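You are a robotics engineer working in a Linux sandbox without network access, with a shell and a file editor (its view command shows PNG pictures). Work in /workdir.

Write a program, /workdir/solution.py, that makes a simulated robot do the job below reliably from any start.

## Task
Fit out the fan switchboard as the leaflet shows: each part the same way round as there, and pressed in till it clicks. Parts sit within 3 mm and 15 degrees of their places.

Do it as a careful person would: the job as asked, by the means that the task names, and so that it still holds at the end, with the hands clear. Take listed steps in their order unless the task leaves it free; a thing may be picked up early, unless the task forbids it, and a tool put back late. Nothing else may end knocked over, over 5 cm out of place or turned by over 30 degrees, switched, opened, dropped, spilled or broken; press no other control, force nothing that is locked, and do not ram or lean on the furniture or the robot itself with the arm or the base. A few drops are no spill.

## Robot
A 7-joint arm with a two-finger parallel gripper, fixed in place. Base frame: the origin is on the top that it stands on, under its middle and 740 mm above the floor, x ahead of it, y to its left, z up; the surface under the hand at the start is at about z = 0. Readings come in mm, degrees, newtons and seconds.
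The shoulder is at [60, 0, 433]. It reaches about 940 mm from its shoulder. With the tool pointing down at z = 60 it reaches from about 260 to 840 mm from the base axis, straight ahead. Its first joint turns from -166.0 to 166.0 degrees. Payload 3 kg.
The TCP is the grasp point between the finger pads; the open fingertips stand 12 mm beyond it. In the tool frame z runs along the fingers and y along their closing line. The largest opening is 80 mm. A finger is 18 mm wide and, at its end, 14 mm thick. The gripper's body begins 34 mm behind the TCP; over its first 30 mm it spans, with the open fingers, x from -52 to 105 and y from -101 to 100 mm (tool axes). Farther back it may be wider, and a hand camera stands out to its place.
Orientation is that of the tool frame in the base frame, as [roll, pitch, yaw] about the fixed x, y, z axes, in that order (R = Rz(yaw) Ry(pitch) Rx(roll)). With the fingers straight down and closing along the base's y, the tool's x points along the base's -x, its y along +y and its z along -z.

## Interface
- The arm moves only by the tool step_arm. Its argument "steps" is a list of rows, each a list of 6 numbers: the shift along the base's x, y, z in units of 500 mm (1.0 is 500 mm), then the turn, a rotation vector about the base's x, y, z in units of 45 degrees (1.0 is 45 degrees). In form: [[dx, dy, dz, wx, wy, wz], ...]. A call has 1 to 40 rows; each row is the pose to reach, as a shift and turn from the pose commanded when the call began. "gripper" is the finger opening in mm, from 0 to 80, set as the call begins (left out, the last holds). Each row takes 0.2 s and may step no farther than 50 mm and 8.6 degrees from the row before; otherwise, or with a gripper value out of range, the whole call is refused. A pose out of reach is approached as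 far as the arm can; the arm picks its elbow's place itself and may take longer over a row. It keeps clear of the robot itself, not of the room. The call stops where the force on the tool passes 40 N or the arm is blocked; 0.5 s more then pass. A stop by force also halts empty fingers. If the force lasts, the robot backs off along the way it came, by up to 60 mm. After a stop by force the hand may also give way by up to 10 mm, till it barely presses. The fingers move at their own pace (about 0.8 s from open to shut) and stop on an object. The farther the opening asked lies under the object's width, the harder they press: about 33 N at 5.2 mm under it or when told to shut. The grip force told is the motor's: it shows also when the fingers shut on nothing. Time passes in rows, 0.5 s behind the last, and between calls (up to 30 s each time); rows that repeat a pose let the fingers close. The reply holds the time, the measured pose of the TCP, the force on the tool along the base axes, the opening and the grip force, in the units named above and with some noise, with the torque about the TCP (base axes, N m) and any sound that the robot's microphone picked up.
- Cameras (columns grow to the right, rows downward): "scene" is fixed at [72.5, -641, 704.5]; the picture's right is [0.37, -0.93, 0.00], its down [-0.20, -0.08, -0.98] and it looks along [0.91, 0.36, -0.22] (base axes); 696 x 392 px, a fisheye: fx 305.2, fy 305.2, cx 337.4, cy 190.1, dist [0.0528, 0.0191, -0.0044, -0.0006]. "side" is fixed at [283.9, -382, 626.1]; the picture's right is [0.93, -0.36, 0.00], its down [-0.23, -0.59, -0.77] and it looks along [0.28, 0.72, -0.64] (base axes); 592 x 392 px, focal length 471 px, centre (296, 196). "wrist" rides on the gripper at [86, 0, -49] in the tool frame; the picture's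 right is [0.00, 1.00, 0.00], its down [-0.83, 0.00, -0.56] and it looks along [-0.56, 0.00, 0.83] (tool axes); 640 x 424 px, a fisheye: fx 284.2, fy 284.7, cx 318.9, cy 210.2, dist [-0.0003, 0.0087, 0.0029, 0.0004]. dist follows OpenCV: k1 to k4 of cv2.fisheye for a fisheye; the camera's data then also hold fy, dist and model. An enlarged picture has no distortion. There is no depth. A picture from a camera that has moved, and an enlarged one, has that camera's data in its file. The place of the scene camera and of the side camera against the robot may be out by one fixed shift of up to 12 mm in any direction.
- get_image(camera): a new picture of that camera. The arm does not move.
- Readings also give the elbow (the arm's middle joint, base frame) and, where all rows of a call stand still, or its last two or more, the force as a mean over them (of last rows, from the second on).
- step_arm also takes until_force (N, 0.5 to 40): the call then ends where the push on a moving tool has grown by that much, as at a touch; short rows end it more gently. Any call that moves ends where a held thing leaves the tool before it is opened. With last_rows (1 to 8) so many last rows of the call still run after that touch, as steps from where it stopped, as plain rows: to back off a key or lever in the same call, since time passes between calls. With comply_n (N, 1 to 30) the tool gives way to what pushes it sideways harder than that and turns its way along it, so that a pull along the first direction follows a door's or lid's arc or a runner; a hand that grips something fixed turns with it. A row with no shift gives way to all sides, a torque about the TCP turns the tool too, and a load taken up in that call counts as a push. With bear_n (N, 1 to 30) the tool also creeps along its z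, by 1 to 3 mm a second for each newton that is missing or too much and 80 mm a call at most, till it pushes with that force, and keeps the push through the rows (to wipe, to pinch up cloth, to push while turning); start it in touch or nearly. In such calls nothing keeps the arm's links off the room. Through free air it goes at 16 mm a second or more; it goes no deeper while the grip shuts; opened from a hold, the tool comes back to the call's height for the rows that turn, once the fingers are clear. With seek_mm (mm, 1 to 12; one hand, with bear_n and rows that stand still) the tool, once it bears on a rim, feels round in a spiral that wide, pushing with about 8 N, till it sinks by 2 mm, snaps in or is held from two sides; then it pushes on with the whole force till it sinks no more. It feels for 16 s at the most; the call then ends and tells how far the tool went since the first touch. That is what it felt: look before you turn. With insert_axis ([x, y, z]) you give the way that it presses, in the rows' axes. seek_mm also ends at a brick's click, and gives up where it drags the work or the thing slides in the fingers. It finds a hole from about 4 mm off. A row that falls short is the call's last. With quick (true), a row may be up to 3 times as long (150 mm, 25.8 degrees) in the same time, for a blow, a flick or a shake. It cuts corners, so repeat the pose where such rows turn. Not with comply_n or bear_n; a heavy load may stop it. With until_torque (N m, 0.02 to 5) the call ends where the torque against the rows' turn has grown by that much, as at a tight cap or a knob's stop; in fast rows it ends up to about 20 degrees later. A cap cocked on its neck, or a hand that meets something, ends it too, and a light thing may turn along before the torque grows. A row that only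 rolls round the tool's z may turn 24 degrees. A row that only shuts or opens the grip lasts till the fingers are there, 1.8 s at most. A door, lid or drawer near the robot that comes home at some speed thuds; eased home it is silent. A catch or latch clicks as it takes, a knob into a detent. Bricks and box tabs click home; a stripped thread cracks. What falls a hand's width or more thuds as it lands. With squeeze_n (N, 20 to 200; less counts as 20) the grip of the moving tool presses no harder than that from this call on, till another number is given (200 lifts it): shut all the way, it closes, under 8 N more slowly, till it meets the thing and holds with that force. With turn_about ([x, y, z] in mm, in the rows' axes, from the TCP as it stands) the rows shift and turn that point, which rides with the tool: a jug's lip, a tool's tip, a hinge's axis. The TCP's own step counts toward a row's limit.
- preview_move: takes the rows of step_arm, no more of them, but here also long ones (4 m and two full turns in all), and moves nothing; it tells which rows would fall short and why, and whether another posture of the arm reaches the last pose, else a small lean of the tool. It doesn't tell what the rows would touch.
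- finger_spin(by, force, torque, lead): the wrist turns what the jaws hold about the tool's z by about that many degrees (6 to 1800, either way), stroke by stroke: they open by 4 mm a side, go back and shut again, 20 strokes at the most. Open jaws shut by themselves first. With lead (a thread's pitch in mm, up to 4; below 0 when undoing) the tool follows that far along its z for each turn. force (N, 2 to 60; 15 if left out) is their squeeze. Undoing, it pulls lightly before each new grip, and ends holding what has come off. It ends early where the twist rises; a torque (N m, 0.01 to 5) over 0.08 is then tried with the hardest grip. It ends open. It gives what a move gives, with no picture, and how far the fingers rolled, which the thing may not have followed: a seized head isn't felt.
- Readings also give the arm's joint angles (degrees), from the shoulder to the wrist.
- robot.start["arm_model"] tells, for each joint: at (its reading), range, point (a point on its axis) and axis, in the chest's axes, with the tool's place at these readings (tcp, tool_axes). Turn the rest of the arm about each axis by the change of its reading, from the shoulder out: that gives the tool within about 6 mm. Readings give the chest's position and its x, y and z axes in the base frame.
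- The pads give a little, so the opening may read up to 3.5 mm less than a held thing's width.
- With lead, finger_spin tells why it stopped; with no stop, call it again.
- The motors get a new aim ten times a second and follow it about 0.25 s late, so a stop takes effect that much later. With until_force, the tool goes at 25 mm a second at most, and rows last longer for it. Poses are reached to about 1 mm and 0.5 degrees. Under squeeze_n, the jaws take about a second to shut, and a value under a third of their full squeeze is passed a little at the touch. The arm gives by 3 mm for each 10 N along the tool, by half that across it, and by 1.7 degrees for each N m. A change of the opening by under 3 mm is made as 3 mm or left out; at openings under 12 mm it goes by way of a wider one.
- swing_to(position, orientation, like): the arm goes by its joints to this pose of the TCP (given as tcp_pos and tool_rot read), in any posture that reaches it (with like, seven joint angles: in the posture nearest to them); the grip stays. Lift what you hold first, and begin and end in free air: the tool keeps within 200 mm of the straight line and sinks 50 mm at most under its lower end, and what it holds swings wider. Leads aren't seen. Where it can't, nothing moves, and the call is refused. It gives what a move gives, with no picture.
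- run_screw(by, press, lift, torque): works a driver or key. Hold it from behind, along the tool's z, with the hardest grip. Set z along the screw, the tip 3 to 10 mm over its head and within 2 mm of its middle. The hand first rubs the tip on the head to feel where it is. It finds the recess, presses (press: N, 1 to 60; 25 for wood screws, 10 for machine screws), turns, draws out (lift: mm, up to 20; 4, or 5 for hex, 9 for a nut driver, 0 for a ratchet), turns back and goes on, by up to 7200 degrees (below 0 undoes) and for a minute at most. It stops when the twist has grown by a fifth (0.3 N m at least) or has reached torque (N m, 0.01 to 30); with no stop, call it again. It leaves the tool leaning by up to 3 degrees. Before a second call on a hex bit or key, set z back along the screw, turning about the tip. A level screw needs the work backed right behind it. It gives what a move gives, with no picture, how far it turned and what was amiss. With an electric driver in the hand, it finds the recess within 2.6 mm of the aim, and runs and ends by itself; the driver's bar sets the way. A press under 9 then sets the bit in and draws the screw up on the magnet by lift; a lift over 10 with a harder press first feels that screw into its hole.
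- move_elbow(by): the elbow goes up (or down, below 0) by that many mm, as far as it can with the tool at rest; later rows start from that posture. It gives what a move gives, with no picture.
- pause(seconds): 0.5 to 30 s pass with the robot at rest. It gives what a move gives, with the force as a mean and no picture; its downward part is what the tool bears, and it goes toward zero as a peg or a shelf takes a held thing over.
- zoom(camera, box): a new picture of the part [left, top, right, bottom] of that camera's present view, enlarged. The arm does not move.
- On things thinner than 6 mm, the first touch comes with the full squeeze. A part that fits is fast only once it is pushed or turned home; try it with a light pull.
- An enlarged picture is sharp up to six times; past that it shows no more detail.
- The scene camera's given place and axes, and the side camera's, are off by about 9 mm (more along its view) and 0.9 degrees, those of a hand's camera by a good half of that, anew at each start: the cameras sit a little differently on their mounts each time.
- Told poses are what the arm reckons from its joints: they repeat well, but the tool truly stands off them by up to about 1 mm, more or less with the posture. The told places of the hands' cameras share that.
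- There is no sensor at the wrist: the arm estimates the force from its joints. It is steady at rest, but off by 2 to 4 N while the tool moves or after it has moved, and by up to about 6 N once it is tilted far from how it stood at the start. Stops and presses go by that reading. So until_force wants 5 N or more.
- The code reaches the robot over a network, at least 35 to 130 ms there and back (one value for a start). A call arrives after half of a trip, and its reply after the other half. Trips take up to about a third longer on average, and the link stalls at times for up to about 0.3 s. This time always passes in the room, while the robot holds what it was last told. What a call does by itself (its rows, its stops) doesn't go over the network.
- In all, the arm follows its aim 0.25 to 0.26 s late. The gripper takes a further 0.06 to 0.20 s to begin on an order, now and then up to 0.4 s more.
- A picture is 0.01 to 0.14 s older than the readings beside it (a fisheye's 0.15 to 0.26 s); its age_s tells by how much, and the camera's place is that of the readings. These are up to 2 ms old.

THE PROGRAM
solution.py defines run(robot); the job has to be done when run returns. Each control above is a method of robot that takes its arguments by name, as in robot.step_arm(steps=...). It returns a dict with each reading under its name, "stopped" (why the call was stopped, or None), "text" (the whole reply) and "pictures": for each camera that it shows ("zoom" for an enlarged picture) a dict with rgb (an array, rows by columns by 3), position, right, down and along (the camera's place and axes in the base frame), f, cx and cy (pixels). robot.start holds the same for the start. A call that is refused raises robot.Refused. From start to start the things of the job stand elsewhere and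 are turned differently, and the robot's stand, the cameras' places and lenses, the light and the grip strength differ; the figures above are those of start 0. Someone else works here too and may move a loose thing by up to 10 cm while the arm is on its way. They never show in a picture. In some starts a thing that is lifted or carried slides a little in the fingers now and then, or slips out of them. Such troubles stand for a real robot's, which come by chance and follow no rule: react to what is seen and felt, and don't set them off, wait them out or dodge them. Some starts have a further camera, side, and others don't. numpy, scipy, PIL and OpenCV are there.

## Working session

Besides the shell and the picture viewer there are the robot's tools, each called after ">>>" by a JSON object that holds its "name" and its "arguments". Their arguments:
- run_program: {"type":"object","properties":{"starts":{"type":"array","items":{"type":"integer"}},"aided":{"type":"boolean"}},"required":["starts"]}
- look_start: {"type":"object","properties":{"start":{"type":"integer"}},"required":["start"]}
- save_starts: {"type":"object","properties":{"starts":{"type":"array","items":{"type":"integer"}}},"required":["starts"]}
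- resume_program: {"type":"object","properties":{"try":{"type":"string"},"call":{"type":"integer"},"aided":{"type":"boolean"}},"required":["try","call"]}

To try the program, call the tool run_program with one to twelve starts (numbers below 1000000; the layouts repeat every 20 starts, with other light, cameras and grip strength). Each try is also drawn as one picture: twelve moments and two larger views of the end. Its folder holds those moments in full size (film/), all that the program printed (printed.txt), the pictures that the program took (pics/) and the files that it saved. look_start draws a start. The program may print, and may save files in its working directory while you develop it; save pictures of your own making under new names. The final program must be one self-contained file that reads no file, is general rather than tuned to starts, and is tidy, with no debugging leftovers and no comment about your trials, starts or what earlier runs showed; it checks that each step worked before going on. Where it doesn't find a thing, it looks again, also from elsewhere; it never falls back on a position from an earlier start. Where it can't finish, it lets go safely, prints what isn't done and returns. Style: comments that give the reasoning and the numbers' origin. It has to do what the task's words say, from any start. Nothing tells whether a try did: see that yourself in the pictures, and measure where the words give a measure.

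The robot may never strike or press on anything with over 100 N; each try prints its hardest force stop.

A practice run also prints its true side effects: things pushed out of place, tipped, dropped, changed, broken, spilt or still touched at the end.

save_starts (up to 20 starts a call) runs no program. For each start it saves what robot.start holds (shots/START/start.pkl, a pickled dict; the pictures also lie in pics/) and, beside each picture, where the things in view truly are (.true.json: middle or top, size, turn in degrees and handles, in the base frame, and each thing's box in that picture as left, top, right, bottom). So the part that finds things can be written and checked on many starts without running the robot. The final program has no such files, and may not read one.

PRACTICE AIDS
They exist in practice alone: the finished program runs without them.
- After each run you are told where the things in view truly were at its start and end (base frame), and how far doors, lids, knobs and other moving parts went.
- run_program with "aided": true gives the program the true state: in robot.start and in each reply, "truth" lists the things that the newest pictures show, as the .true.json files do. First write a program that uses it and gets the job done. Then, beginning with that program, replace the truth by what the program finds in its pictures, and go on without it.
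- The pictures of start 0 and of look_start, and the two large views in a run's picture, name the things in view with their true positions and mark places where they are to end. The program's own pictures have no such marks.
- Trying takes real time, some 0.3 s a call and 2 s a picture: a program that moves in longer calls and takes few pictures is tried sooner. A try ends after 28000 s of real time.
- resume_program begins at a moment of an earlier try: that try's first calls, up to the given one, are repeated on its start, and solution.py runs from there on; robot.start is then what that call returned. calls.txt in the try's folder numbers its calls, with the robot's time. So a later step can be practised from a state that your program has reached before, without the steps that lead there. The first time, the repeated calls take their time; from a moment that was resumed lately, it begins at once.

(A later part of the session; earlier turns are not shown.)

```bash
cd /workdir; cat src/s2_models.py; sed -n 1,250p src/s3_vision.py
```

```text
# ---------------------------------------------------------------- the things
# Sizes are measured on close-up pictures. A part's frame has its origin in the
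# middle of its foot, z toward its face, and x and y as the board's when fitted.

class Kind:
    """The shape of a part, and how it is held and told apart from its turned twins.

    grip: the fingertips stay above this height, to clear the seat even if the part slides up in the push
    depth: how far it slides in, or on, till it is home
    turns: turns about z that leave the outline the same
    marks: painted patches that show which way round it is
    """

    def __init__(self, name, solids, grip, depth, turns, marks=()):
        self.name, self.solids, self.marks = name, solids, list(marks)
        self.grip, self.depth, self.turns = grip, depth, list(turns)
        self.round = len(self.turns) > 4
        self.corners = np.vstack([solid.corners for solid in solids])
        self.middle = np.average([solid.corners.mean(0) for solid in solids], 0, [s.volume for s in solids])
        self.radius = norm(self.corners - self.middle).max()
        # The ways it can lie, each as the direction that then points down: upright
        # first, then on a side, on an end and on its face.
        planes = ConvexHull(self.corners).equations
        self.downs = []
        for down in (-Z, X, Y, Z + 0.2 * X, Z + 0.2 * Y):
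            for _ in range(5):
                rate = planes[:, :3] @ down
                way = -(planes[:, :3] @ self.middle + planes[:, 3]) / np.maximum(rate, 1e-6)
                down = planes[np.argmin(way), :3]
            if all(down @ other < 0.98 and not (self.round and abs(down[2] - other[2]) < 0.1)
                   for other in self.downs):
                self.downs.append(down)

    def flipped(self, T):
        return T @ pose(self.middle, 180 * X) @ pose(-self.middle)

    def twins(self, T):
        """The poses with the same outline as T. A part on its face has no twin: what stands out there tilts it."""
        return [T @ pose(turn=turn * Z) for turn in (self.turns if T[2, 2] > -0.5 else [0])]

    def twin(self, T, like):
        """Of the poses that have the same outline as T, the one nearest to `like`."""
        if self.round and T[:3, 2] @ like[:3, 2] < -0.5:
            T = self.flipped(T)
        return min(self.twins(T), key=lambda twin: norm(difference(like, twin)[1]))

    def resting(self, down, spot, yaw):
        """The pose in which it lies with `down` downward and its middle over the spot."""
        T = pose(turn=yaw * Z) @ pose(turn=tipping(down, -Z))
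        T[:3, 3] = spot - np.append(apply(T, self.middle)[:2], apply(T, self.corners)[:, 2].min())
        return T

    def settled(self, T):
        """The pose that it drops into when it is let go on the table, nearly at rest."""
        downs = [pose(turn=turn * Z)[:3, :3] @ down for down in self.downs for turn in self.turns]
        down = min((T[:3, :3] @ down for down in downs), key=lambda down: down[2])
        foot = apply(T, self.middle) * (1, 1, 0)
        T = pose(foot, tipping(down, -Z)) @ pose(-foot) @ T
        return raised(T, -apply(T, self.corners)[:, 2].min())


def module(width, colour, fillet=0.8):
    """A dark body that goes into the board, under a flange that stays on top."""
    return [plug(width - 4, 39, 20, 1.5, 3, 'dark'), block(width, 45, 20, 30, colour, fillet)]


def patch(corners, height, colour):
    return Solid([(x, y, height + dz) for x, y in corners for dz in (0, 0.05)], colour)


SHAFT = drum(6, 30, 40, 'metal', 0.5, sides=12)
ROCKER = Solid([(x, y, z) for x in (-8, 8) for y, z in ((-16.6, 30), (-16.6, 30.3), (15.8, 35), (16.5, 30))], 'white')
HALF_TURNS, QUARTER_TURNS, ANY_TURN = range(0, 360, 180), range(0, 360, 90), range(0, 360, 3)

SWITCH = Kind('white switch', module(23, 'white') + [ROCKER], 22.5, 20, HALF_TURNS,
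              [block(16, 4, 30, 30.05, 'red', at=(0, -19.5))])
INDICATOR = Kind('red indicator', module(23, 'red') + [block(13.7, 26, 30, 34, 'red', 1.0)], 22.5, 20, HALF_TURNS)
HOLDER = Kind('ivory fuse holder', module(23, 'ivory', 0.3) + [block(12.7, 26.6, 30, 30.05, 'pocket')],
              22.5, 20, HALF_TURNS)
CARRIER = Kind('green fuse carrier', [plug(12, 26, 10, 1.2, 2.5, 'brass'), block(16, 32, 10, 26, 'green', 1.5)],
               14, 10, HALF_TURNS)
REGULATOR = Kind('cream fan regulator', module(46, 'ivory') + [SHAFT], 22.5, 20, QUARTER_TURNS,
                 [patch([(-3.6, 21.7), (3.6, 21.7), (0, 16)], 30, 'red')])
DIMMER = Kind('grey dimmer', module(23, 'grey') + [SHAFT], 22.5, 20, HALF_TURNS)
SOCKET = Kind('white socket', module(46, 'white'), 22.5, 20, QUARTER_TURNS,
              [drum(size, 30, 30.05, 'dark', at=at, sides=12)
               for size, at in ((9, (0, 10.8)), (6.5, (-9.2, -7.4)), (6.5, (9.2, -7.4)))])
BLACK_KNOB = Kind('black dimmer knob', [drum(18, 0, 16, 'dark', 1.0)], 6, 10, ANY_TURN)
BLUE_KNOB = Kind('blue regulator knob', [drum(29, 0, 16, 'blue', 1.0)], 6, 10, ANY_TURN,
                 [block(3, 13.5, 16.55, 16.6, 'white', at=(0, 6.75))])

# The leaflet's steps in their order, with the place of each part's foot in the board's
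# frame: origin on the table under its middle, x to the right as in the leaflet, y toward
# the row of switches. The last entry is the step whose part carries this one.
STEPS = [(SWITCH, (-75, 36, 24), None), (SWITCH, (-45, 36, 24), None), (SWITCH, (-15, 36, 24), None),
         (SWITCH, (15, 36, 24), None), (INDICATOR, (45, 36, 24), None), (HOLDER, (75, 36, 24), None),
         (CARRIER, (75, 36, 44), 5), (REGULATOR, (-63, -36, 24), None), (DIMMER, (0, -36, 24), None),
         (SOCKET, (63, -36, 24), None), (BLACK_KNOB, (0, -36, 54), 8), (BLUE_KNOB, (-63, -36, 54), 7)]
KINDS = list(dict.fromkeys(kind for kind, _, _ in STEPS))

BOARD_TOP = 44
BOX = block(220, 160, 0, BOARD_TOP, 'wood')
CLEATS = [block(256, 122, 0, 11), block(182, 196, 0, 11)]
# The sharp lines on the board's top: its rim and its holes, each 0.6 wider than the body it takes.
BOARD_LINES = [block(216, 156, BOARD_TOP - 0.05, BOARD_TOP)] + [
    block(np.ptp(kind.solids[0].corners[:, 0]) + 0.6, 39.6, BOARD_TOP, BOARD_TOP + 0.05, at=place[:2])
    for kind, place, base in STEPS if base is None]

# The leaflet leans back at 60 degrees on a prop; its frame's origin is the middle of its front edge.
LEAFLET_WIDTH, LEAFLET_DEPTH, LEAFLET_HEIGHT, LEAFLET_SLOPE = 420, 193, 265, np.tan(np.radians(60))
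LEAFLET = Solid([(x, y, z) for x in (-LEAFLET_WIDTH / 2, LEAFLET_WIDTH / 2)
                 for y, z in ((0, 0), (LEAFLET_DEPTH, 0), (LEAFLET_HEIGHT / LEAFLET_SLOPE, LEAFLET_HEIGHT))])

# In the base frame: the plate that the robot stands on, the pedestal under it and the robot's column.
STAND = [block(345, 347, 68, 100, at=(-22.5, 48.5)), drum(250, 0, 68, sides=12), drum(210, 100, 480, sides=12)]


def hand_solids(opening):
    """The fingers and what stands behind them, in the tool's frame."""
    fingers = [Solid([(a * half_width, side * (opening / 2 + out), z) for a in (-1, 1)
                      for half_width, thickness, z in ((6.5, 12, 12), (9, 14, 9.5), (10.5, 26, -34))
                      for out in (0, thickness)]) for side in (-1, 1)]
    return fingers + HAND_BODY


HAND_BODY = [
    Solid([(a * x, b * 101, z) for a in (-1, 1) for b in (-1, 1)
           for x, z in ((18, -34), (21, -45), (27, -90), (31, -100))]),
    block(24, 25, -86, -49, at=(-40, 0)),
    Solid([(x, y, z) for y in (-15, 15)
           for x, z in ((96, -55), (111, -75), (91, -88), (75, -68), (25, -80), (25, -95))]),
    drum(90, -160, -100, sides=12)]
FINGERTIP, PAD_MIDDLE, FULL_OPENING = 12, 3, 80


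# ---------------------------------------------------------------- seeing

def camera_pose(picture):
    return frame(picture['position'], np.c_[picture['right'], picture['down'], picture['along']])


def pixels(lens, local):
    """Where points, given in the camera's axes, show in a picture made with this lens."""
    x, y, z = np.moveaxis(local, -1, 0)
    if lens.get('model') == 'fisheye':
        off_axis = np.hypot(x, y) + 1e-9
        angle = np.arctan2(off_axis, z)
        scale = angle * np.polyval([*lens['dist'][::-1], 1], angle ** 2) / off_axis
    else:
        scale = 1 / np.maximum(z, 1e-3)
    return np.stack([lens['cx'] - 0.5 + lens['f'] * scale * x,
                     lens['cy'] - 0.5 + lens.get('fy', lens['f']) * scale * y], -1)


def shade_of(rgb):
    """Log brightness and the log ratios red : green and blue : green. Against the table's
    own shade these hardly change with exposure, light and colour cast."""
    red, green, blue = np.moveaxis(rgb + 8, -1, 0)
    level = (red + green + blue) / 3
    # The camera squeezes its highlights together, which would make white pass for grey.
    return np.log(np.stack([level + 2 * (level - 230).clip(0), red / green, blue / green], -1))


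# Shades relative to the table's, from pictures under many lights. For each colour: the ranges
# of brightness, red and blue on faces that look up, then on steep faces.
SHADES = {
    'table': [((-0.7, 0.5), (-0.04, 0.04), (-0.04, 0.03))] * 2,
    'dark': [((-0.85, -0.05), (0.16, 0.27), (0.04, 0.15)), ((-1.7, -0.8), (0.04, 0.19), (-0.04, 0.09))],
    'white': [((0.6, 1.1), (0.17, 0.26), (0.05, 0.12)), ((-0.4, 0.7), (0.13, 0.24), (-0.03, 0.08))],
    'grey': [((0.05, 0.45), (0.18, 0.24), (0.1, 0.16)), ((-0.75, 0.15), (0.11, 0.21), (0.01, 0.14))],
    'ivory': [((0.35, 1.0), (0.24, 0.3), (-0.1, -0.03)), ((-0.4, 0.55), (0.17, 0.27), (-0.17, -0.06))],
    'pocket': [((-1.1, 0.5), (0.22, 0.31), (-0.13, -0.02))] * 2,
    'metal': [((-0.3, 1.0), (0.11, 0.29), (-0.14, 0.15))] * 2,
    'red': [((-0.35, 0.4), (0.7, 1.5), (-0.07, 0.1)), ((-1.1, 0.1), (0.7, 1.55), (-0.13, 0.04))],
    'green': [((-0.25, 0.35), (-0.42, -0.15), (-0.33, -0.14)), ((-1.2, -0.3), (-0.52, -0.2), (-0.36, -0.2))],
    'brass': [((-0.1, 0.9), (0.2, 0.38), (-0.46, -0.18)), ((-0.9, -0.1), (0.03, 0.25), (-0.55, -0.33))],
    'blue': [((-0.1, 0.5), (-0.25, 0.1), (0.28, 0.62)), ((-1.1, -0.3), (-0.33, -0.12), (0.3, 0.57))],
    'wood': [((-0.9, 0.0), (0.38, 0.6), (-0.15, 0.0)), ((-1.2, -0.2), (0.3, 0.6), (-0.3, 0.0))],
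}
SHADE_SLACK = np.array([0.15, 0.03, 0.03])


def misfit(shades, colour, steep=False):
    """How far shades lie outside a colour's range: 0 inside it, 1 at three times the slack or more."""
    low, high = np.array(SHADES[colour][int(steep)]).T
    excess = np.maximum(low - shades, shades - high).clip(0) / SHADE_SLACK
    return np.minimum(dot(excess, excess) / 9, 1)


class View:
    """A picture of the wrist camera, and where that camera stood."""

    def __init__(self, picture, tool, opening, mount):
        self.picture, self.tool = picture, tool
        self.rgb = cv2.GaussianBlur(picture['rgb'].astype(np.float32), (0, 0), 1.0)
        self.hand = [(solid, tool) for solid in hand_solids(opening)[:3]]
        self.correct(mount)
        # The table's shade is that of the commonest grey-green in the picture.
        shades = shade_of(self.rgb[::4, ::4]).reshape(-1, 3)
        self.table = np.array([4.6, -0.19, -0.12])
        for window in (0.12, 0.06, 0.04):
            alike = (abs(shades - self.table)[:, 1:] < window).all(1) & (shades[:, 0] > 3.6)
            if alike.any():
                self.table = np.median(shades[alike], 0)

    def correct(self, mount):
        """`mount` is the pose, in the tool's frame, by which the camera sits off its told place."""
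        self.pose = self.tool @ mount @ inverse(self.tool) @ camera_pose(self.picture)
        self.eye = self.pose[:3, 3]

    def pixels(self, points):
        return pixels(self.picture, (points - self.eye) @ self.pose[:3, :3])

    def pixel_size(self, point):
        return norm(point - self.eye) / self.picture['f']

    def colours(self, points):
        """The colours seen at a two-dimensional array of points."""
        return cv2.remap(self.rgb, self.pixels(points).astype(np.float32), None, cv2.INTER_CUBIC,
                         borderMode=cv2.BORDER_REPLICATE).clip(0, 255)

    def shades(self, points):
        colours = self.colours(points)
        shades = shade_of(colours) - self.table
        # Where red and green are burnt out their ratio is lost. Only white and ivory get so bright; blue tells which.
        burnt = colours[..., :2].min(-1) > 243
        white, ivory = (np.mean(SHADES[colour][0], 1) for colour in ('white', 'ivory'))
        shades[burnt] = np.where((colours[burnt][:, 2:] > 243) | (shades[burnt][:, 2:] > 0.045), white, ivory)
        return shades

    def sees(self, points, blockers=(), margin=1.0):
        """Which points lie in the picture, hidden neither by the hand nor by a (solid, pose) blocker."""
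        flat = points.reshape(-1, 3)
        where = self.pixels(flat)
        seen = ((where > 3) & (where < np.array(self.rgb.shape[1::-1]) - 4)).all(1)
        for solid, T in [*self.hand, *blockers]:
            back = inverse(T)
            seen[seen] = ~solid.hides(apply(back, flat[seen]), apply(back, self.eye), margin)
        return seen.reshape(points.shape[:-1])

    def outline(self, solids, T, blockers):
        size = max(np.ptp(solid.corners, axis=0).max() for solid in solids)
        points, across = outline(solids, apply(inverse(T), self.eye), min(size / 30, 5))
        points, across = apply(T, points), across @ T[:3, :3].T
        seen = self.sees(points, blockers)
        return points[seen], across[seen]

    def contrast(self, points, across, reach):
        """The colour gradient, per pixel and relative to the brightness, along a line across each point."""
        pixel = self.pixel_size(points.mean(0))
        count = int(reach / (0.6 * pixel)) + 2
        offsets = np.arange(-count, count + 1) * 0.6 * pixel
        along = np.cross(across, unit(points - self.eye)) * 2 * pixel
        line = points[:, None] + across[:, None] * offsets[:, None]
        colour = sum(self.colours(line + side * along[:, None]) for side in (-1, 0, 1)) / 3
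        gradient = norm(colour[:, 2:] - colour[:, :-2]) / 1.2
        level = ndimage.uniform_filter1d(colour.mean(2), 13, axis=1, mode='nearest')[:, 1:-1]
        return offsets[1:-1], gradient / (level + 25)


FAINT_EDGE = 0.02  # grain stays under this gradient


def nearest_edges(view, points, across, reach):
    """How far across each point the nearest strong edge lies; NaN where there is none."""
    offsets, contrast = view.contrast(points, across, reach)
    before, here, after = contrast[:, :-2], contrast[:, 1:-1], contrast[:, 2:]
    peaks = (here >= before) & (here > after) & (here > FAINT_EDGE)
    rating = peaks * np.sqrt(here) * np.exp(-1.5 * (offsets[1:-1] / reach) ** 2)
    best = np.arange(len(points)), rating.argmax(1)
    between = (after - before)[best] / (2 * np.maximum((2 * here - before - after)[best], 1e-9))
    return np.where(peaks[best], offsets[1:-1][best[1]] + between * (offsets[1] - offsets[0]), np.nan)


def fit_edges(view, solids, T, spread, pivot=None, blockers=()):
    """Move a model till its edges lie on the picture's. Gives the pose and the share of edges found.

    `spread` tells how far off T may be: three shifts along the pivot frame's axes and three turns
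    about them. The three loosest are searched on a grid, since an edge is easily mistaken for a
    parallel one; least squares then settle all six.
    """
    pivot = pose(apply(T, solids[0].corners.mean(0))) if pivot is None else pivot
    spread, change = np.array(spread, float), np.zeros(6)
    fine = max(0.35, 1.2 * view.pixel_size(pivot[:3, 3]))

    def model():
        moved = pivot @ pose(change[:3], change[3:]) @ inverse(pivot) @ T
        points, across = view.outline(solids, moved, blockers)
        lever = np.radians(np.cross(points - pivot[:3, 3], across))
        return moved, points, across, np.c_[across @ pivot[:3, :3], lever @ pivot[:3, :3]]

    for stage, extent in [('search', 1), ('search', 0.25), ('settle', 4), ('settle', 2.5), ('settle', 2)]:
        _, points, across, effect = model()
        if len(points) < 12:
            return T, 0.0
        if stage == 'search':
            sway = spread * extent * abs(effect).max(0)
            trials = np.zeros((15 ** 3, 6))
            loosest = np.argsort(-sway)[:3]
            trials[:, loosest] = np.mgrid[-1:1:15j, -1:1:15j, -1:1:15j].reshape(3, -1).T * (spread * extent)[loosest]
            shifts = trials @ effect.T
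            offsets, contrast = view.contrast(points, across, abs(shifts).max() + fine)
            step = offsets[1] - offsets[0]
            strength = ndimage.maximum_filter1d(contrast / (contrast + 3 * FAINT_EDGE),
                                                1 + 2 * int(sway.max() / 14 / step + 0.5), axis=1)
            scores = strength[np.arange(len(points)), np.rint((shifts - offsets[0]) / step).astype(int)].mean(1)
            far = (change + trials) / np.maximum(spread, 1e-6)
            change = change + trials[np.argmax(scores - 0.02 * dot(far, far))]
        else:
            found = nearest_edges(view, points, across, extent * fine)
            effect, found = effect[np.isfinite(found)], found[np.isfinite(found)]
            # Points on one edge err together, so all of them count as 30 independent ones.
            prior, step = np.diag(4 / np.maximum(spread, 1e-3) ** 2), np.zeros(6)
            for _ in range(6):
                weight = 30 / len(points) * (2 / fine) ** 2 / (1 + ((found - effect @ step) / (extent * fine / 4)) ** 2)
                step = np.linalg.solve(effect.T * weight @ effect + prior, effect.T * weight @ found - prior @ change)
            change = change + step
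    moved, points, across, _ = model()
    if len(points) < 12:
        return T, 0.0
    return moved, np.mean(abs(nearest_edges(view, points, across, 2 * fine)) < fine)


def level_grid(centre, count, cell):
    """A square of points in a level plane; rows run along y and columns along x."""
    steps = (np.arange(count) - count // 2) * cell
    return centre + steps[None, :, None] * X + steps[:, None, None] * Y


def paint(solids, T, eye, grid, cell):
    """The model as the eye sees it against a level grid: a mask for each (colour, steep)."""
    local_eye = apply(inverse(T), eye)
    canvas, labels = np.zeros(grid.shape[:2], np.uint8), {}
    # The solids are stacked along the part's z, so the farthest along z is painted first.
    for solid in sorted(solids, key=lambda s: -abs(local_eye[2] - np.clip(local_eye[2], *s.span))):
        for plane, face in zip(solid.planes, solid.faces):
            if plane[:3] @ local_eye + plane[3] > 0:
                rays = apply(T, face) - eye
                spots = eye + rays * ((grid[0, 0, 2] - eye[2]) / np.minimum(rays[:, 2], -1e-3))[:, None]
                label = labels.setdefault((solid.colour, T[2, :3] @ plane[:3] < 0.6), len(labels) + 1)
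                corners = ((spots - grid[0, 0])[:, :2] / cell * 16).clip(-1e5, 1e5).astype(np.int32)
                cv2.fillConvexPoly(canvas, corners, label, cv2.LINE_8, 4)
    return {key: canvas == label for key, label in labels.items()}


class Patch:
    """The picture's shades on a level grid, for sliding painted models over them."""

    def __init__(self, view, centre, cell, blockers=(), backdrop=('table',), count=128):
        self.view, self.cell, self.grid = view, cell, level_grid(centre, count, cell)
        self.shades, self.seen = view.shades(self.grid), view.sees(self.grid, blockers)
        # Shadows and pools of light change the brightness from place to place.
        table = self.seen & (misfit(self.shades, 'table') < 0.1)
        if table.mean() > 0.1:
            self.shades = self.shades - np.median(self.shades[table], 0)
        # A cell speaks for a model where it has the model's colour, and against it where it has
        # another one, most of all the backdrop's.
        self.backdrop = np.min([misfit(self.shades, colour) for colour in backdrop], 0).clip(0, 0.65)
        self.spectra = {}
        shifts = fft.fftfreq(count, 1 / count) * cell
        self.shifts = shifts[None, :, None] * X + shifts[:, None, None] * Y
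        self.distances = norm(self.shifts)

    def expect(self, solids, T):
        """Count a known thing as backdrop, wherever it shows in its own colours."""
        for key, mask in paint(solids, T, self.view.eye, self.grid, self.cell).items():
            mask = ndimage.binary_dilation(mask, iterations=2)
            self.backdrop[mask] = np.minimum(self.backdrop[mask], misfit(self.shades[mask], *key))

    def shows(self, colour, reach):
        """Whether a fingernail's area of this colour lies within reach of the middle."""
        alike = np.minimum(misfit(self.shades, colour), misfit(self.shades, colour, True)) < self.backdrop - 0.3
        return (alike & self.seen & (fft.fftshift(self.distances) < reach)).sum() * self.cell ** 2 > 60

    def spectrum(self, key):
        if key not in self.spectra:
            gain = (self.backdrop - misfit(self.shades, *key)) / 0.65 * self.seen
            self.spectra[key] = fft.rfft2(gain.astype(np.float32))
        return self.spectra[key]

    def backdrop_shares(self, solids, T):
        """How much of the model's place shows only the backdrop, and how much of a ring round it does.

        Round the model, what blockers hide counts as backdrop and what lies outside the picture does not.
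        """
```

```bash
cd /workdir; sed -n 250,470p src/s3_vision.py; cat rp.py
```

```text
        """
        inside = np.any([*paint(solids, T, self.view.eye, self.grid, self.cell).values()], 0)
        gap = ndimage.distance_transform_edt(~inside) * self.cell
        bare = self.backdrop < 0.4
        return bare[inside].mean(), ((bare | ~self.seen) & self.view.sees(self.grid))[(gap > 2) & (gap < 8)].mean()

    def slide(self, solids, T, reach):
        """Shift a model to its best place: the area that speaks for it, that area's share, the pose."""
        masks = paint(solids, T, self.view.eye, self.grid, self.cell)
        scores = fft.irfft2(sum(self.spectrum(key) * fft.rfft2(mask.astype(np.float32)).conj()
                                for key, mask in masks.items()))
        best = np.unravel_index(np.argmax(np.where(self.distances <= reach, scores, -np.inf)), scores.shape)
        area = sum(mask.sum() for mask in masks.values())
        return scores[best] * self.cell ** 2, scores[best] / max(area, 1), pose(self.shifts[best]) @ T


# Weights on log red, green and blue that make a mark of each colour stand out from its ground by about 1.
MARK_WEIGHTS = {'red': (1, -1, 0), 'dark': (-0.3, -0.3, -0.3), 'white': (1, 0, 0)}


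def read_marks(view, kind, T):
    """Of the poses that share this outline, the one that the part's marks show; None if they do not tell."""
    if not kind.marks:
        return T
    if unit(view.eye - T[:3, 3]) @ T[:3, 2] < 0.2:
        return None
    spots = np.vstack([(mark.corners + 2 * mark.corners.mean(0)) / 3 for mark in kind.marks])
    twins = np.array([T @ pose(turn=turn * Z) for turn in kind.turns])
    points = apply(twins, spots)
    seen = view.sees(points)
    if seen.mean(1).min() < 0.5:
        return None
    strength = np.log(view.colours(points) + 8) @ MARK_WEIGHTS[kind.marks[0].colour]
    strength = (strength * seen).sum(1) / seen.sum(1)
    best = strength.argmax()
    rivals = abs(wrap(np.array(kind.turns) - kind.turns[best])) > 30
    if strength[best] - strength[rivals].max() < 0.3:
        return None
    if kind.round:
        # A pointer's own edges tell its way better than its place on the face does.
        pointer, _ = fit_edges(view, kind.marks, twins[best], (0.5, 0.5, 1, 0, 0, 15), twins[best])
        return frame(T[:3, 3], pointer[:3, :3])
    return twins[best]


def read_ends(view, kind, T):
    """A knob's pose with its foot, which has the bore, at the right end; unchanged if neither end is in plain view."""
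    foot_in_view = T if (view.eye - T[:3, 3]) @ T[:3, 2] < 0 else kind.flipped(T)
    ring = heading(np.arange(0, 360, 30))
    points = apply(foot_in_view, np.array([1.5 * ring, 6.5 * ring]))
    if unit(foot_in_view[:3, 3] - view.eye) @ foot_in_view[:3, 2] < 0.3 or not view.sees(points).all():
        return T
    # In log brightness the bore lies 0.4 or more under the ring round it; a face is even to within 0.05.
    middle, around = np.median(view.shades(points)[..., 0], 1)
    return foot_in_view if around - middle > 0.2 else kind.flipped(foot_in_view)


def settle(view, kind, T, blockers):
    """Fit a resting part's edges. It may lean a little more or less than its model, on a cleat for one."""
    spin = 0 if kind.round and abs(T[2, 2]) > 0.9 else 10
    return fit_edges(view, kind.solids, T, (4, 4, 0.7, 1, 1, spin), pose(apply(T, kind.middle)), blockers)


def locate(view, kinds, spot, reach, blockers=(), expected=None):
    """The part, of one of these kinds, that rests within reach of the spot: its kind and pose, or None.

    Every way of lying is painted at every heading and slid over the colours; the best few are then
    judged by their edges as well.
    """
    area = Patch(view, spot + 12 * Z, 1.25, blockers, ('table',) if spot[2] < 20 else ('table', 'wood'))
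    guesses = []
    for kind in kinds:
        if area.shows(kind.solids[:2][-1].colour, reach + kind.radius):
            for down in kind.downs:
                standing = abs(down[2]) > 0.999
                if kind.round:
                    # A knob's colours hardly tell which way it lies, so it gets a guess for every 60 degrees.
                    sectors = [[0]] if standing else np.arange(0, 180, 15).reshape(3, -1)
                else:
                    sectors = [range(0, 180 if standing else 360, 15)]
                for yaws in sectors:
                    slid = (area.slide(kind.solids, kind.resting(down, spot, yaw), reach) for yaw in yaws)
                    guesses.append((*max(slid, key=lambda guess: guess[0]), kind))
    guesses.sort(key=lambda guess: -guess[0])
    best, best_rating = None, 0
    for score, share, T, kind in guesses[:6]:
        if share > 0.3 and score > 0.7 * guesses[0][0]:
            # A switch's rocker slopes, so its edges differ from its twin's.
            twins = kind.twins(T) if kind is SWITCH else [T]
            T, support = max((settle(view, kind, twin, blockers) for twin in twins), key=lambda fit: fit[1])
            score, share, _ = area.slide(kind.solids, T, 0)
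            # Parts seldom lie on their face, and in shade white passes for grey.
            rating = score * support * (0.8 if T[2, 2] < -0.5 else 1) * (1.25 if kind is expected else 1)
            # A part stands free; what runs on past the outline belongs to something larger.
            free = area.backdrop_shares(kind.solids, T)[1] > 0.55
            if free and share > 0.45 and support > 0.55 and rating > best_rating:
                best, best_rating = (kind, T), rating
    return best


def leanings(kind):
    """Poses about the part's middle, some 25 degrees apart, that cover every way in which it may lean."""
    rises = np.linspace(1, -1, 64)
    axes = heading(np.arange(64) * 137.5) * np.sqrt(1 - rises ** 2)[:, None] + rises[:, None] * Z  # a sunflower spiral
    return [pose(turn=tipping(Z, axis)) @ pose(turn=spin * Z) @ pose(-kind.middle)
            for axis in axes for spin in range(0, kind.turns[1], 30)]


def locate_fallen(view, kind, spot, reach, blockers, scenery):
    """The pose of a part that may lean any way, on a rim, in a hole or on other parts; None if it is not seen.

    Its middle is sought at about the spot's height. `scenery` lists the known things round it, as (solids, pose).
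    """
    # The first round only finds the place, since a part looks turned when seen from another angle.
    for reach in (reach, 15):
        area = Patch(view, spot, (reach + 50) / 64, blockers, ('table', 'wood'))
        for solids, T in scenery:
            area.expect(solids, T)
        if not any(area.shows(solid.colour, reach + kind.radius) for solid in kind.solids[:2]):
            return None
        guesses = sorted((area.slide(kind.solids, pose(spot) @ T, reach) for T in leanings(kind)),
                         key=lambda guess: -guess[0])
        spot = apply(guesses[0][2], kind.middle)
    # The best guesses climb to their best colour match and are then judged by their edges as well.
    fits = []
    for guess in guesses[:12]:
        for step in (12, 6, 3):
            middle = apply(guess[2], kind.middle)
            turned = [pose(middle, step * axis) @ pose(-middle) @ guess[2] for axis in (X, -X, Y, -Y, Z, -Z)]
            guess = max([guess] + [area.slide(kind.solids, T, 5) for T in turned], key=lambda guess: guess[0])
        T = guess[2]
        for spread in ((1.5, 1.5, 20, 12, 12, 12), (3, 3, 20, 4, 4, 4)):
            middle = apply(T, kind.middle)
            sight = pose(middle, tipping(Z, unit(view.eye - middle)))
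            T, support = fit_edges(view, kind.solids, T, spread, sight, blockers)
        score, share, _ = area.slide(kind.solids, T, 0)
        fits.append((score * support ** 2, share, support, T))
    _, share, support, T = max(fits, key=lambda fit: fit[0])
    return T if share > 0.25 and support > 0.6 else None


def board_guesses(view):
    """Rough poses of brown boxes of the board's size in a wide picture, the likeliest first."""
    grid = level_grid(BOARD_TOP * Z, 250, 8)
    brown = (misfit(view.shades(grid), 'wood') < 0.5) & view.sees(grid) & (norm(grid) < 900)
    density = cv2.blur(brown.astype(np.float32), (21, 21))
    guesses = []
    while density.max() > 0.3 and len(guesses) < 4:
        spot = grid[np.unravel_index(density.argmax(), density.shape)]
        density[norm(grid - spot) < 180] = 0
        area = Patch(view, spot, 4)
        guesses.append(max((area.slide([BOX], pose(spot - BOARD_TOP * Z, yaw * Z), 100) for yaw in range(0, 180, 5)),
                           key=lambda guess: guess[0]))
    return [T for _, share, T in sorted(guesses, key=lambda guess: -guess[0]) if share > 0.25]


def fit_board(view, guess):
    """The board's pose from a rough one that may be half a turn off; the holes tell which way round."""
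    fits = []
    for turn in HALF_TURNS:
        T, _ = fit_edges(view, BOARD_LINES, guess @ pose(turn=turn * Z), (25, 25, 1, 0.2, 0.2, 8))
        fits.append(fit_edges(view, BOARD_LINES, T, (8, 8, 20, 1, 1, 1)))
    return max(fits, key=lambda fit: fit[1])


def calibrate(views, board, mount):
    """The camera's mounting error and the board's pose that make all views of the board agree.

    The told mount is off by some 5 mm and half a degree, more than a hole's lead-in forgives.
    The board's size and height are known and views from different sides show the rest.
    """
    for _ in range(2):
        effects, gaps = [], []
        for view in views:
            view.correct(mount)
            seen_at, support = fit_edges(view, BOARD_LINES, board, (14, 14, 16, 1, 1, 1))
            seen_at, support = fit_edges(view, BOARD_LINES, seen_at, (3, 3, 4, 1, 1, 1))
            if support < 0.5:
                continue
            points, across = view.outline(BOARD_LINES, seen_at, ())
            axes, lever = view.tool[:3, :3], np.radians(np.cross(points - view.tool[:3, 3], across))
            board_turn = np.radians(np.cross(points - board[:3, 3], across))[:, 2]
            weight = np.sqrt(10 / len(points)) / 0.3
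            effects.append(np.c_[-across @ axes, -lever @ axes, across[:, :2], board_turn] * weight)
            gaps.append(dot(points - apply(board @ inverse(seen_at), points), across) * weight)
        if not gaps:
            raise Setback('the board could not be measured')
        prior = np.diag([1 / 6] * 3 + [1 / 0.5] * 3 + [1e-3] * 3)
        so_far = np.r_[mount[:3, 3], turn_of(mount), 0, 0, 0]
        step = np.linalg.lstsq(np.vstack([*effects, prior]), np.concatenate([*gaps, -prior @ so_far]), rcond=None)[0]
        mount = pose(step[:3], step[3:6]) @ mount
        board = pose((*step[6:8], 0)) @ board @ pose(turn=step[8] * Z)
    return board, mount


def find_leaflet(view, board):
    """The leaflet's pose, from its pale rim against the table behind the board; None if not seen."""
    half, slope = LEAFLET_WIDTH / 2, LEAFLET_SLOPE
    front, side = np.linspace(-half + 8, half - 8, 24), np.linspace(8, 50, 6)
    paper = np.array([(x, 3, 3 * slope) for x in front]
                     + [(s * (half - 5), y, y * slope) for s in (-1, 1) for y in side])
    table = np.array([(x, -6, 0) for x in front] + [(s * (half + 8), y, 0) for s in (-1, 1) for y in side - 12])
    trials = np.array([board @ pose((x, y, 0), yaw * Z)
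                       for x in range(-160, 161, 8) for y in range(140, 270, 3) for yaw in range(-12, 13, 2)])
    on_paper = view.shades(apply(trials, paper))
    pale = np.minimum(misfit(on_paper, 'table'), (on_paper[..., 0] / 0.25).clip(0, 1))
    scores = pale.mean(1) - misfit(view.shades(apply(trials, table)), 'table').mean(1)
    if scores.max() < 0.5:
        return None
    best = trials[scores > scores.max() - 0.03]
    return frame(best[:, :3, 3].mean(0), Rotation.from_matrix(best[:, :3, :3]).mean().as_matrix())


"""Replay helpers."""
import pickle,cv2,numpy as np,glob
import m
from m import *
def calls(d):
    if not d.startswith('runs'): d=glob.glob(f'runs/{d}')[0]
    out=[]
    with open(d+'/calls.pkl','rb') as f:
        while True:
            try: out.append(pickle.load(f))
            except (EOFError,pickle.UnpicklingError): break
    return out
def decoded(r):
    r=dict(r); r['pictures']={k:dict(p,rgb=cv2.imdecode(p['rgb'],1)) for k,p in r['pictures'].items()}; return r
def toolof(r): return frame(r['tcp_pos'],Rotation.from_euler('xyz',r['tool_rot'],degrees=True).as_matrix())
def views(d,mount=np.eye(4),only=None):
    V={}; C=calls(d); cam=inverse(toolof(C[0][2]))@camera_pose(C[0][2]['pictures']['wrist'])
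    for n,(name,kw,r) in enumerate(C):
        if isinstance(r,str): continue
        if 'tcp_pos' in r: last=r
        if name in('zoom','get_image') and (only is None or n in only):
            p=list(decoded(r)['pictures'].values())[0]; p['position']=apply(toolof(last),cam[:3,3]); V[n]=View(p,toolof(last),last['width'],mount)
    return V
class End(BaseException): pass
class Replay:
    class Refused(Exception): pass
    def __init__(s,d,stop=10**9): s.c=calls(d); s.n=0; s.start=decoded(s.c[0][2]); s.stop=stop
    def __getattr__(s,name):
        def call(**kw):
            s.n+=1
            if s.n>=len(s.c) or s.n>s.stop: raise End()
            nm,k,r=s.c[s.n]
            if nm!=name: print('DIVERGED at',s.n,nm,name); raise End()
            if isinstance(r,str): raise s.Refused(r)
            return decoded(r)
        return call
def draw(v,items,gain=1.3):
    im=(255*(v.picture['rgb'][:,:,::-1]/255.)**(1/gain)).astype(np.uint8).copy()
    for solids,T,*bl in items:
        P,N=v.outline(solids,T,bl[0] if bl else ())
        if len(P)<2: continue
        fine=max(.35,1.2*v.pixel_size(P.mean(0))); ok=abs(nearest_edges(v,P,N,2*fine))<fine
        for u,o in zip(v.pixels(P),ok): cv2.circle(im,(int(u[0]*16),int(u[1]*16)),20,(0,255,255) if o else (0,0,255),-1,cv2.LINE_AA,4)
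    return im
def tile(ims,n,out='v/a.png',s=1):
    ims=[cv2.resize(i,(640,640)) if i.shape[:2]!=ims[0].shape[:2] else i for i in ims]
    ims=[cv2.copyMakeBorder(i,0,640-i.shape[0],0,640-i.shape[1],0) for i in ims]
    while len(ims)%n: ims.append(np.zeros_like(ims[0]))
    M=np.vstack([np.hstack(ims[i:i+n]) for i in range(0,len(ims),n)])
    cv2.imwrite(out,cv2.resize(M,None,fx=s,fy=s,interpolation=cv2.INTER_AREA))
np.set_printoptions(suppress=True,precision=2,linewidth=170)
NAMES={'white switch module':SWITCH,'red indicator module':INDICATOR,'ivory fuse holder':HOLDER,'green fuse carrier':CARRIER,'cream fan regulator':REGULATOR,'grey dimmer module':DIMMER,'white socket module':SOCKET,'black dimmer knob':BLACK_KNOB,'blue regulator knob':BLUE_KNOB}
def true_poses(s):
    """(kind,[candidate poses]) of the start layout"""
    import tr
    out=[]
    for t in tr.truth(s%20):
        if t['name'] in NAMES:
            k=NAMES[t['name']]; h=k.corners[:,2].max(); c=[]
            for f in ((0,180) if t['tilt'] else (0,)):
                for g in ((0,180) if t['tilt'] and k is SWITCH else (0,)):
                    c.append(pose(t['centre'],(t['yaw']+f)*Z)@pose(turn=t['tilt']*Y)@pose((0,0,-h/2),g*Z))
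            out.append((k,c))
    return out
import zlib
def state(d,n):
    f=[f for f in sorted(glob.glob(f'runs/{d}/ck_*')) if int(f[-6:-2])<=n][-1]
    S=pickle.loads(zlib.decompress(open(f,'rb').read()))
    def P(e):
        p=Piece(KINDS[e[0]],None); p.__dict__.update(e[1]); return p
    b=Bench(); b.furnish(S['board'],S['leaflet']); b.bare,b.clutter=S["bare"],S["clutter"].astype(np.float32)
    b.loose=[P(e) for e in S['loose']]; b.fitted={s:P(e) for s,e in S['fitted'].items()}
    return b,S['mount']
def dd(a,b):
    D=inverse(a)@b; return f'{D[:3,3]} {turn_of(D)}'

def some_views(d,ns,mount):
    V={}
    with open(glob.glob(f'runs/{d}')[0]+'/calls.pkl','rb') as f:
        for n in range(max(ns)+1):
            name,kw,r=pickle.load(f)
            if isinstance(r,str): continue
            if n==0: cam=inverse(toolof(r))@camera_pose(r['pictures']['wrist'])
            if 'tcp_pos' in r: last=r
            if n in ns:
                p=list(decoded(r)['pictures'].values())[0]; p['position']=apply(toolof(last),cam[:3,3]); V[n]=View(p,toolof(last),last['width'],mount)
    return V
```

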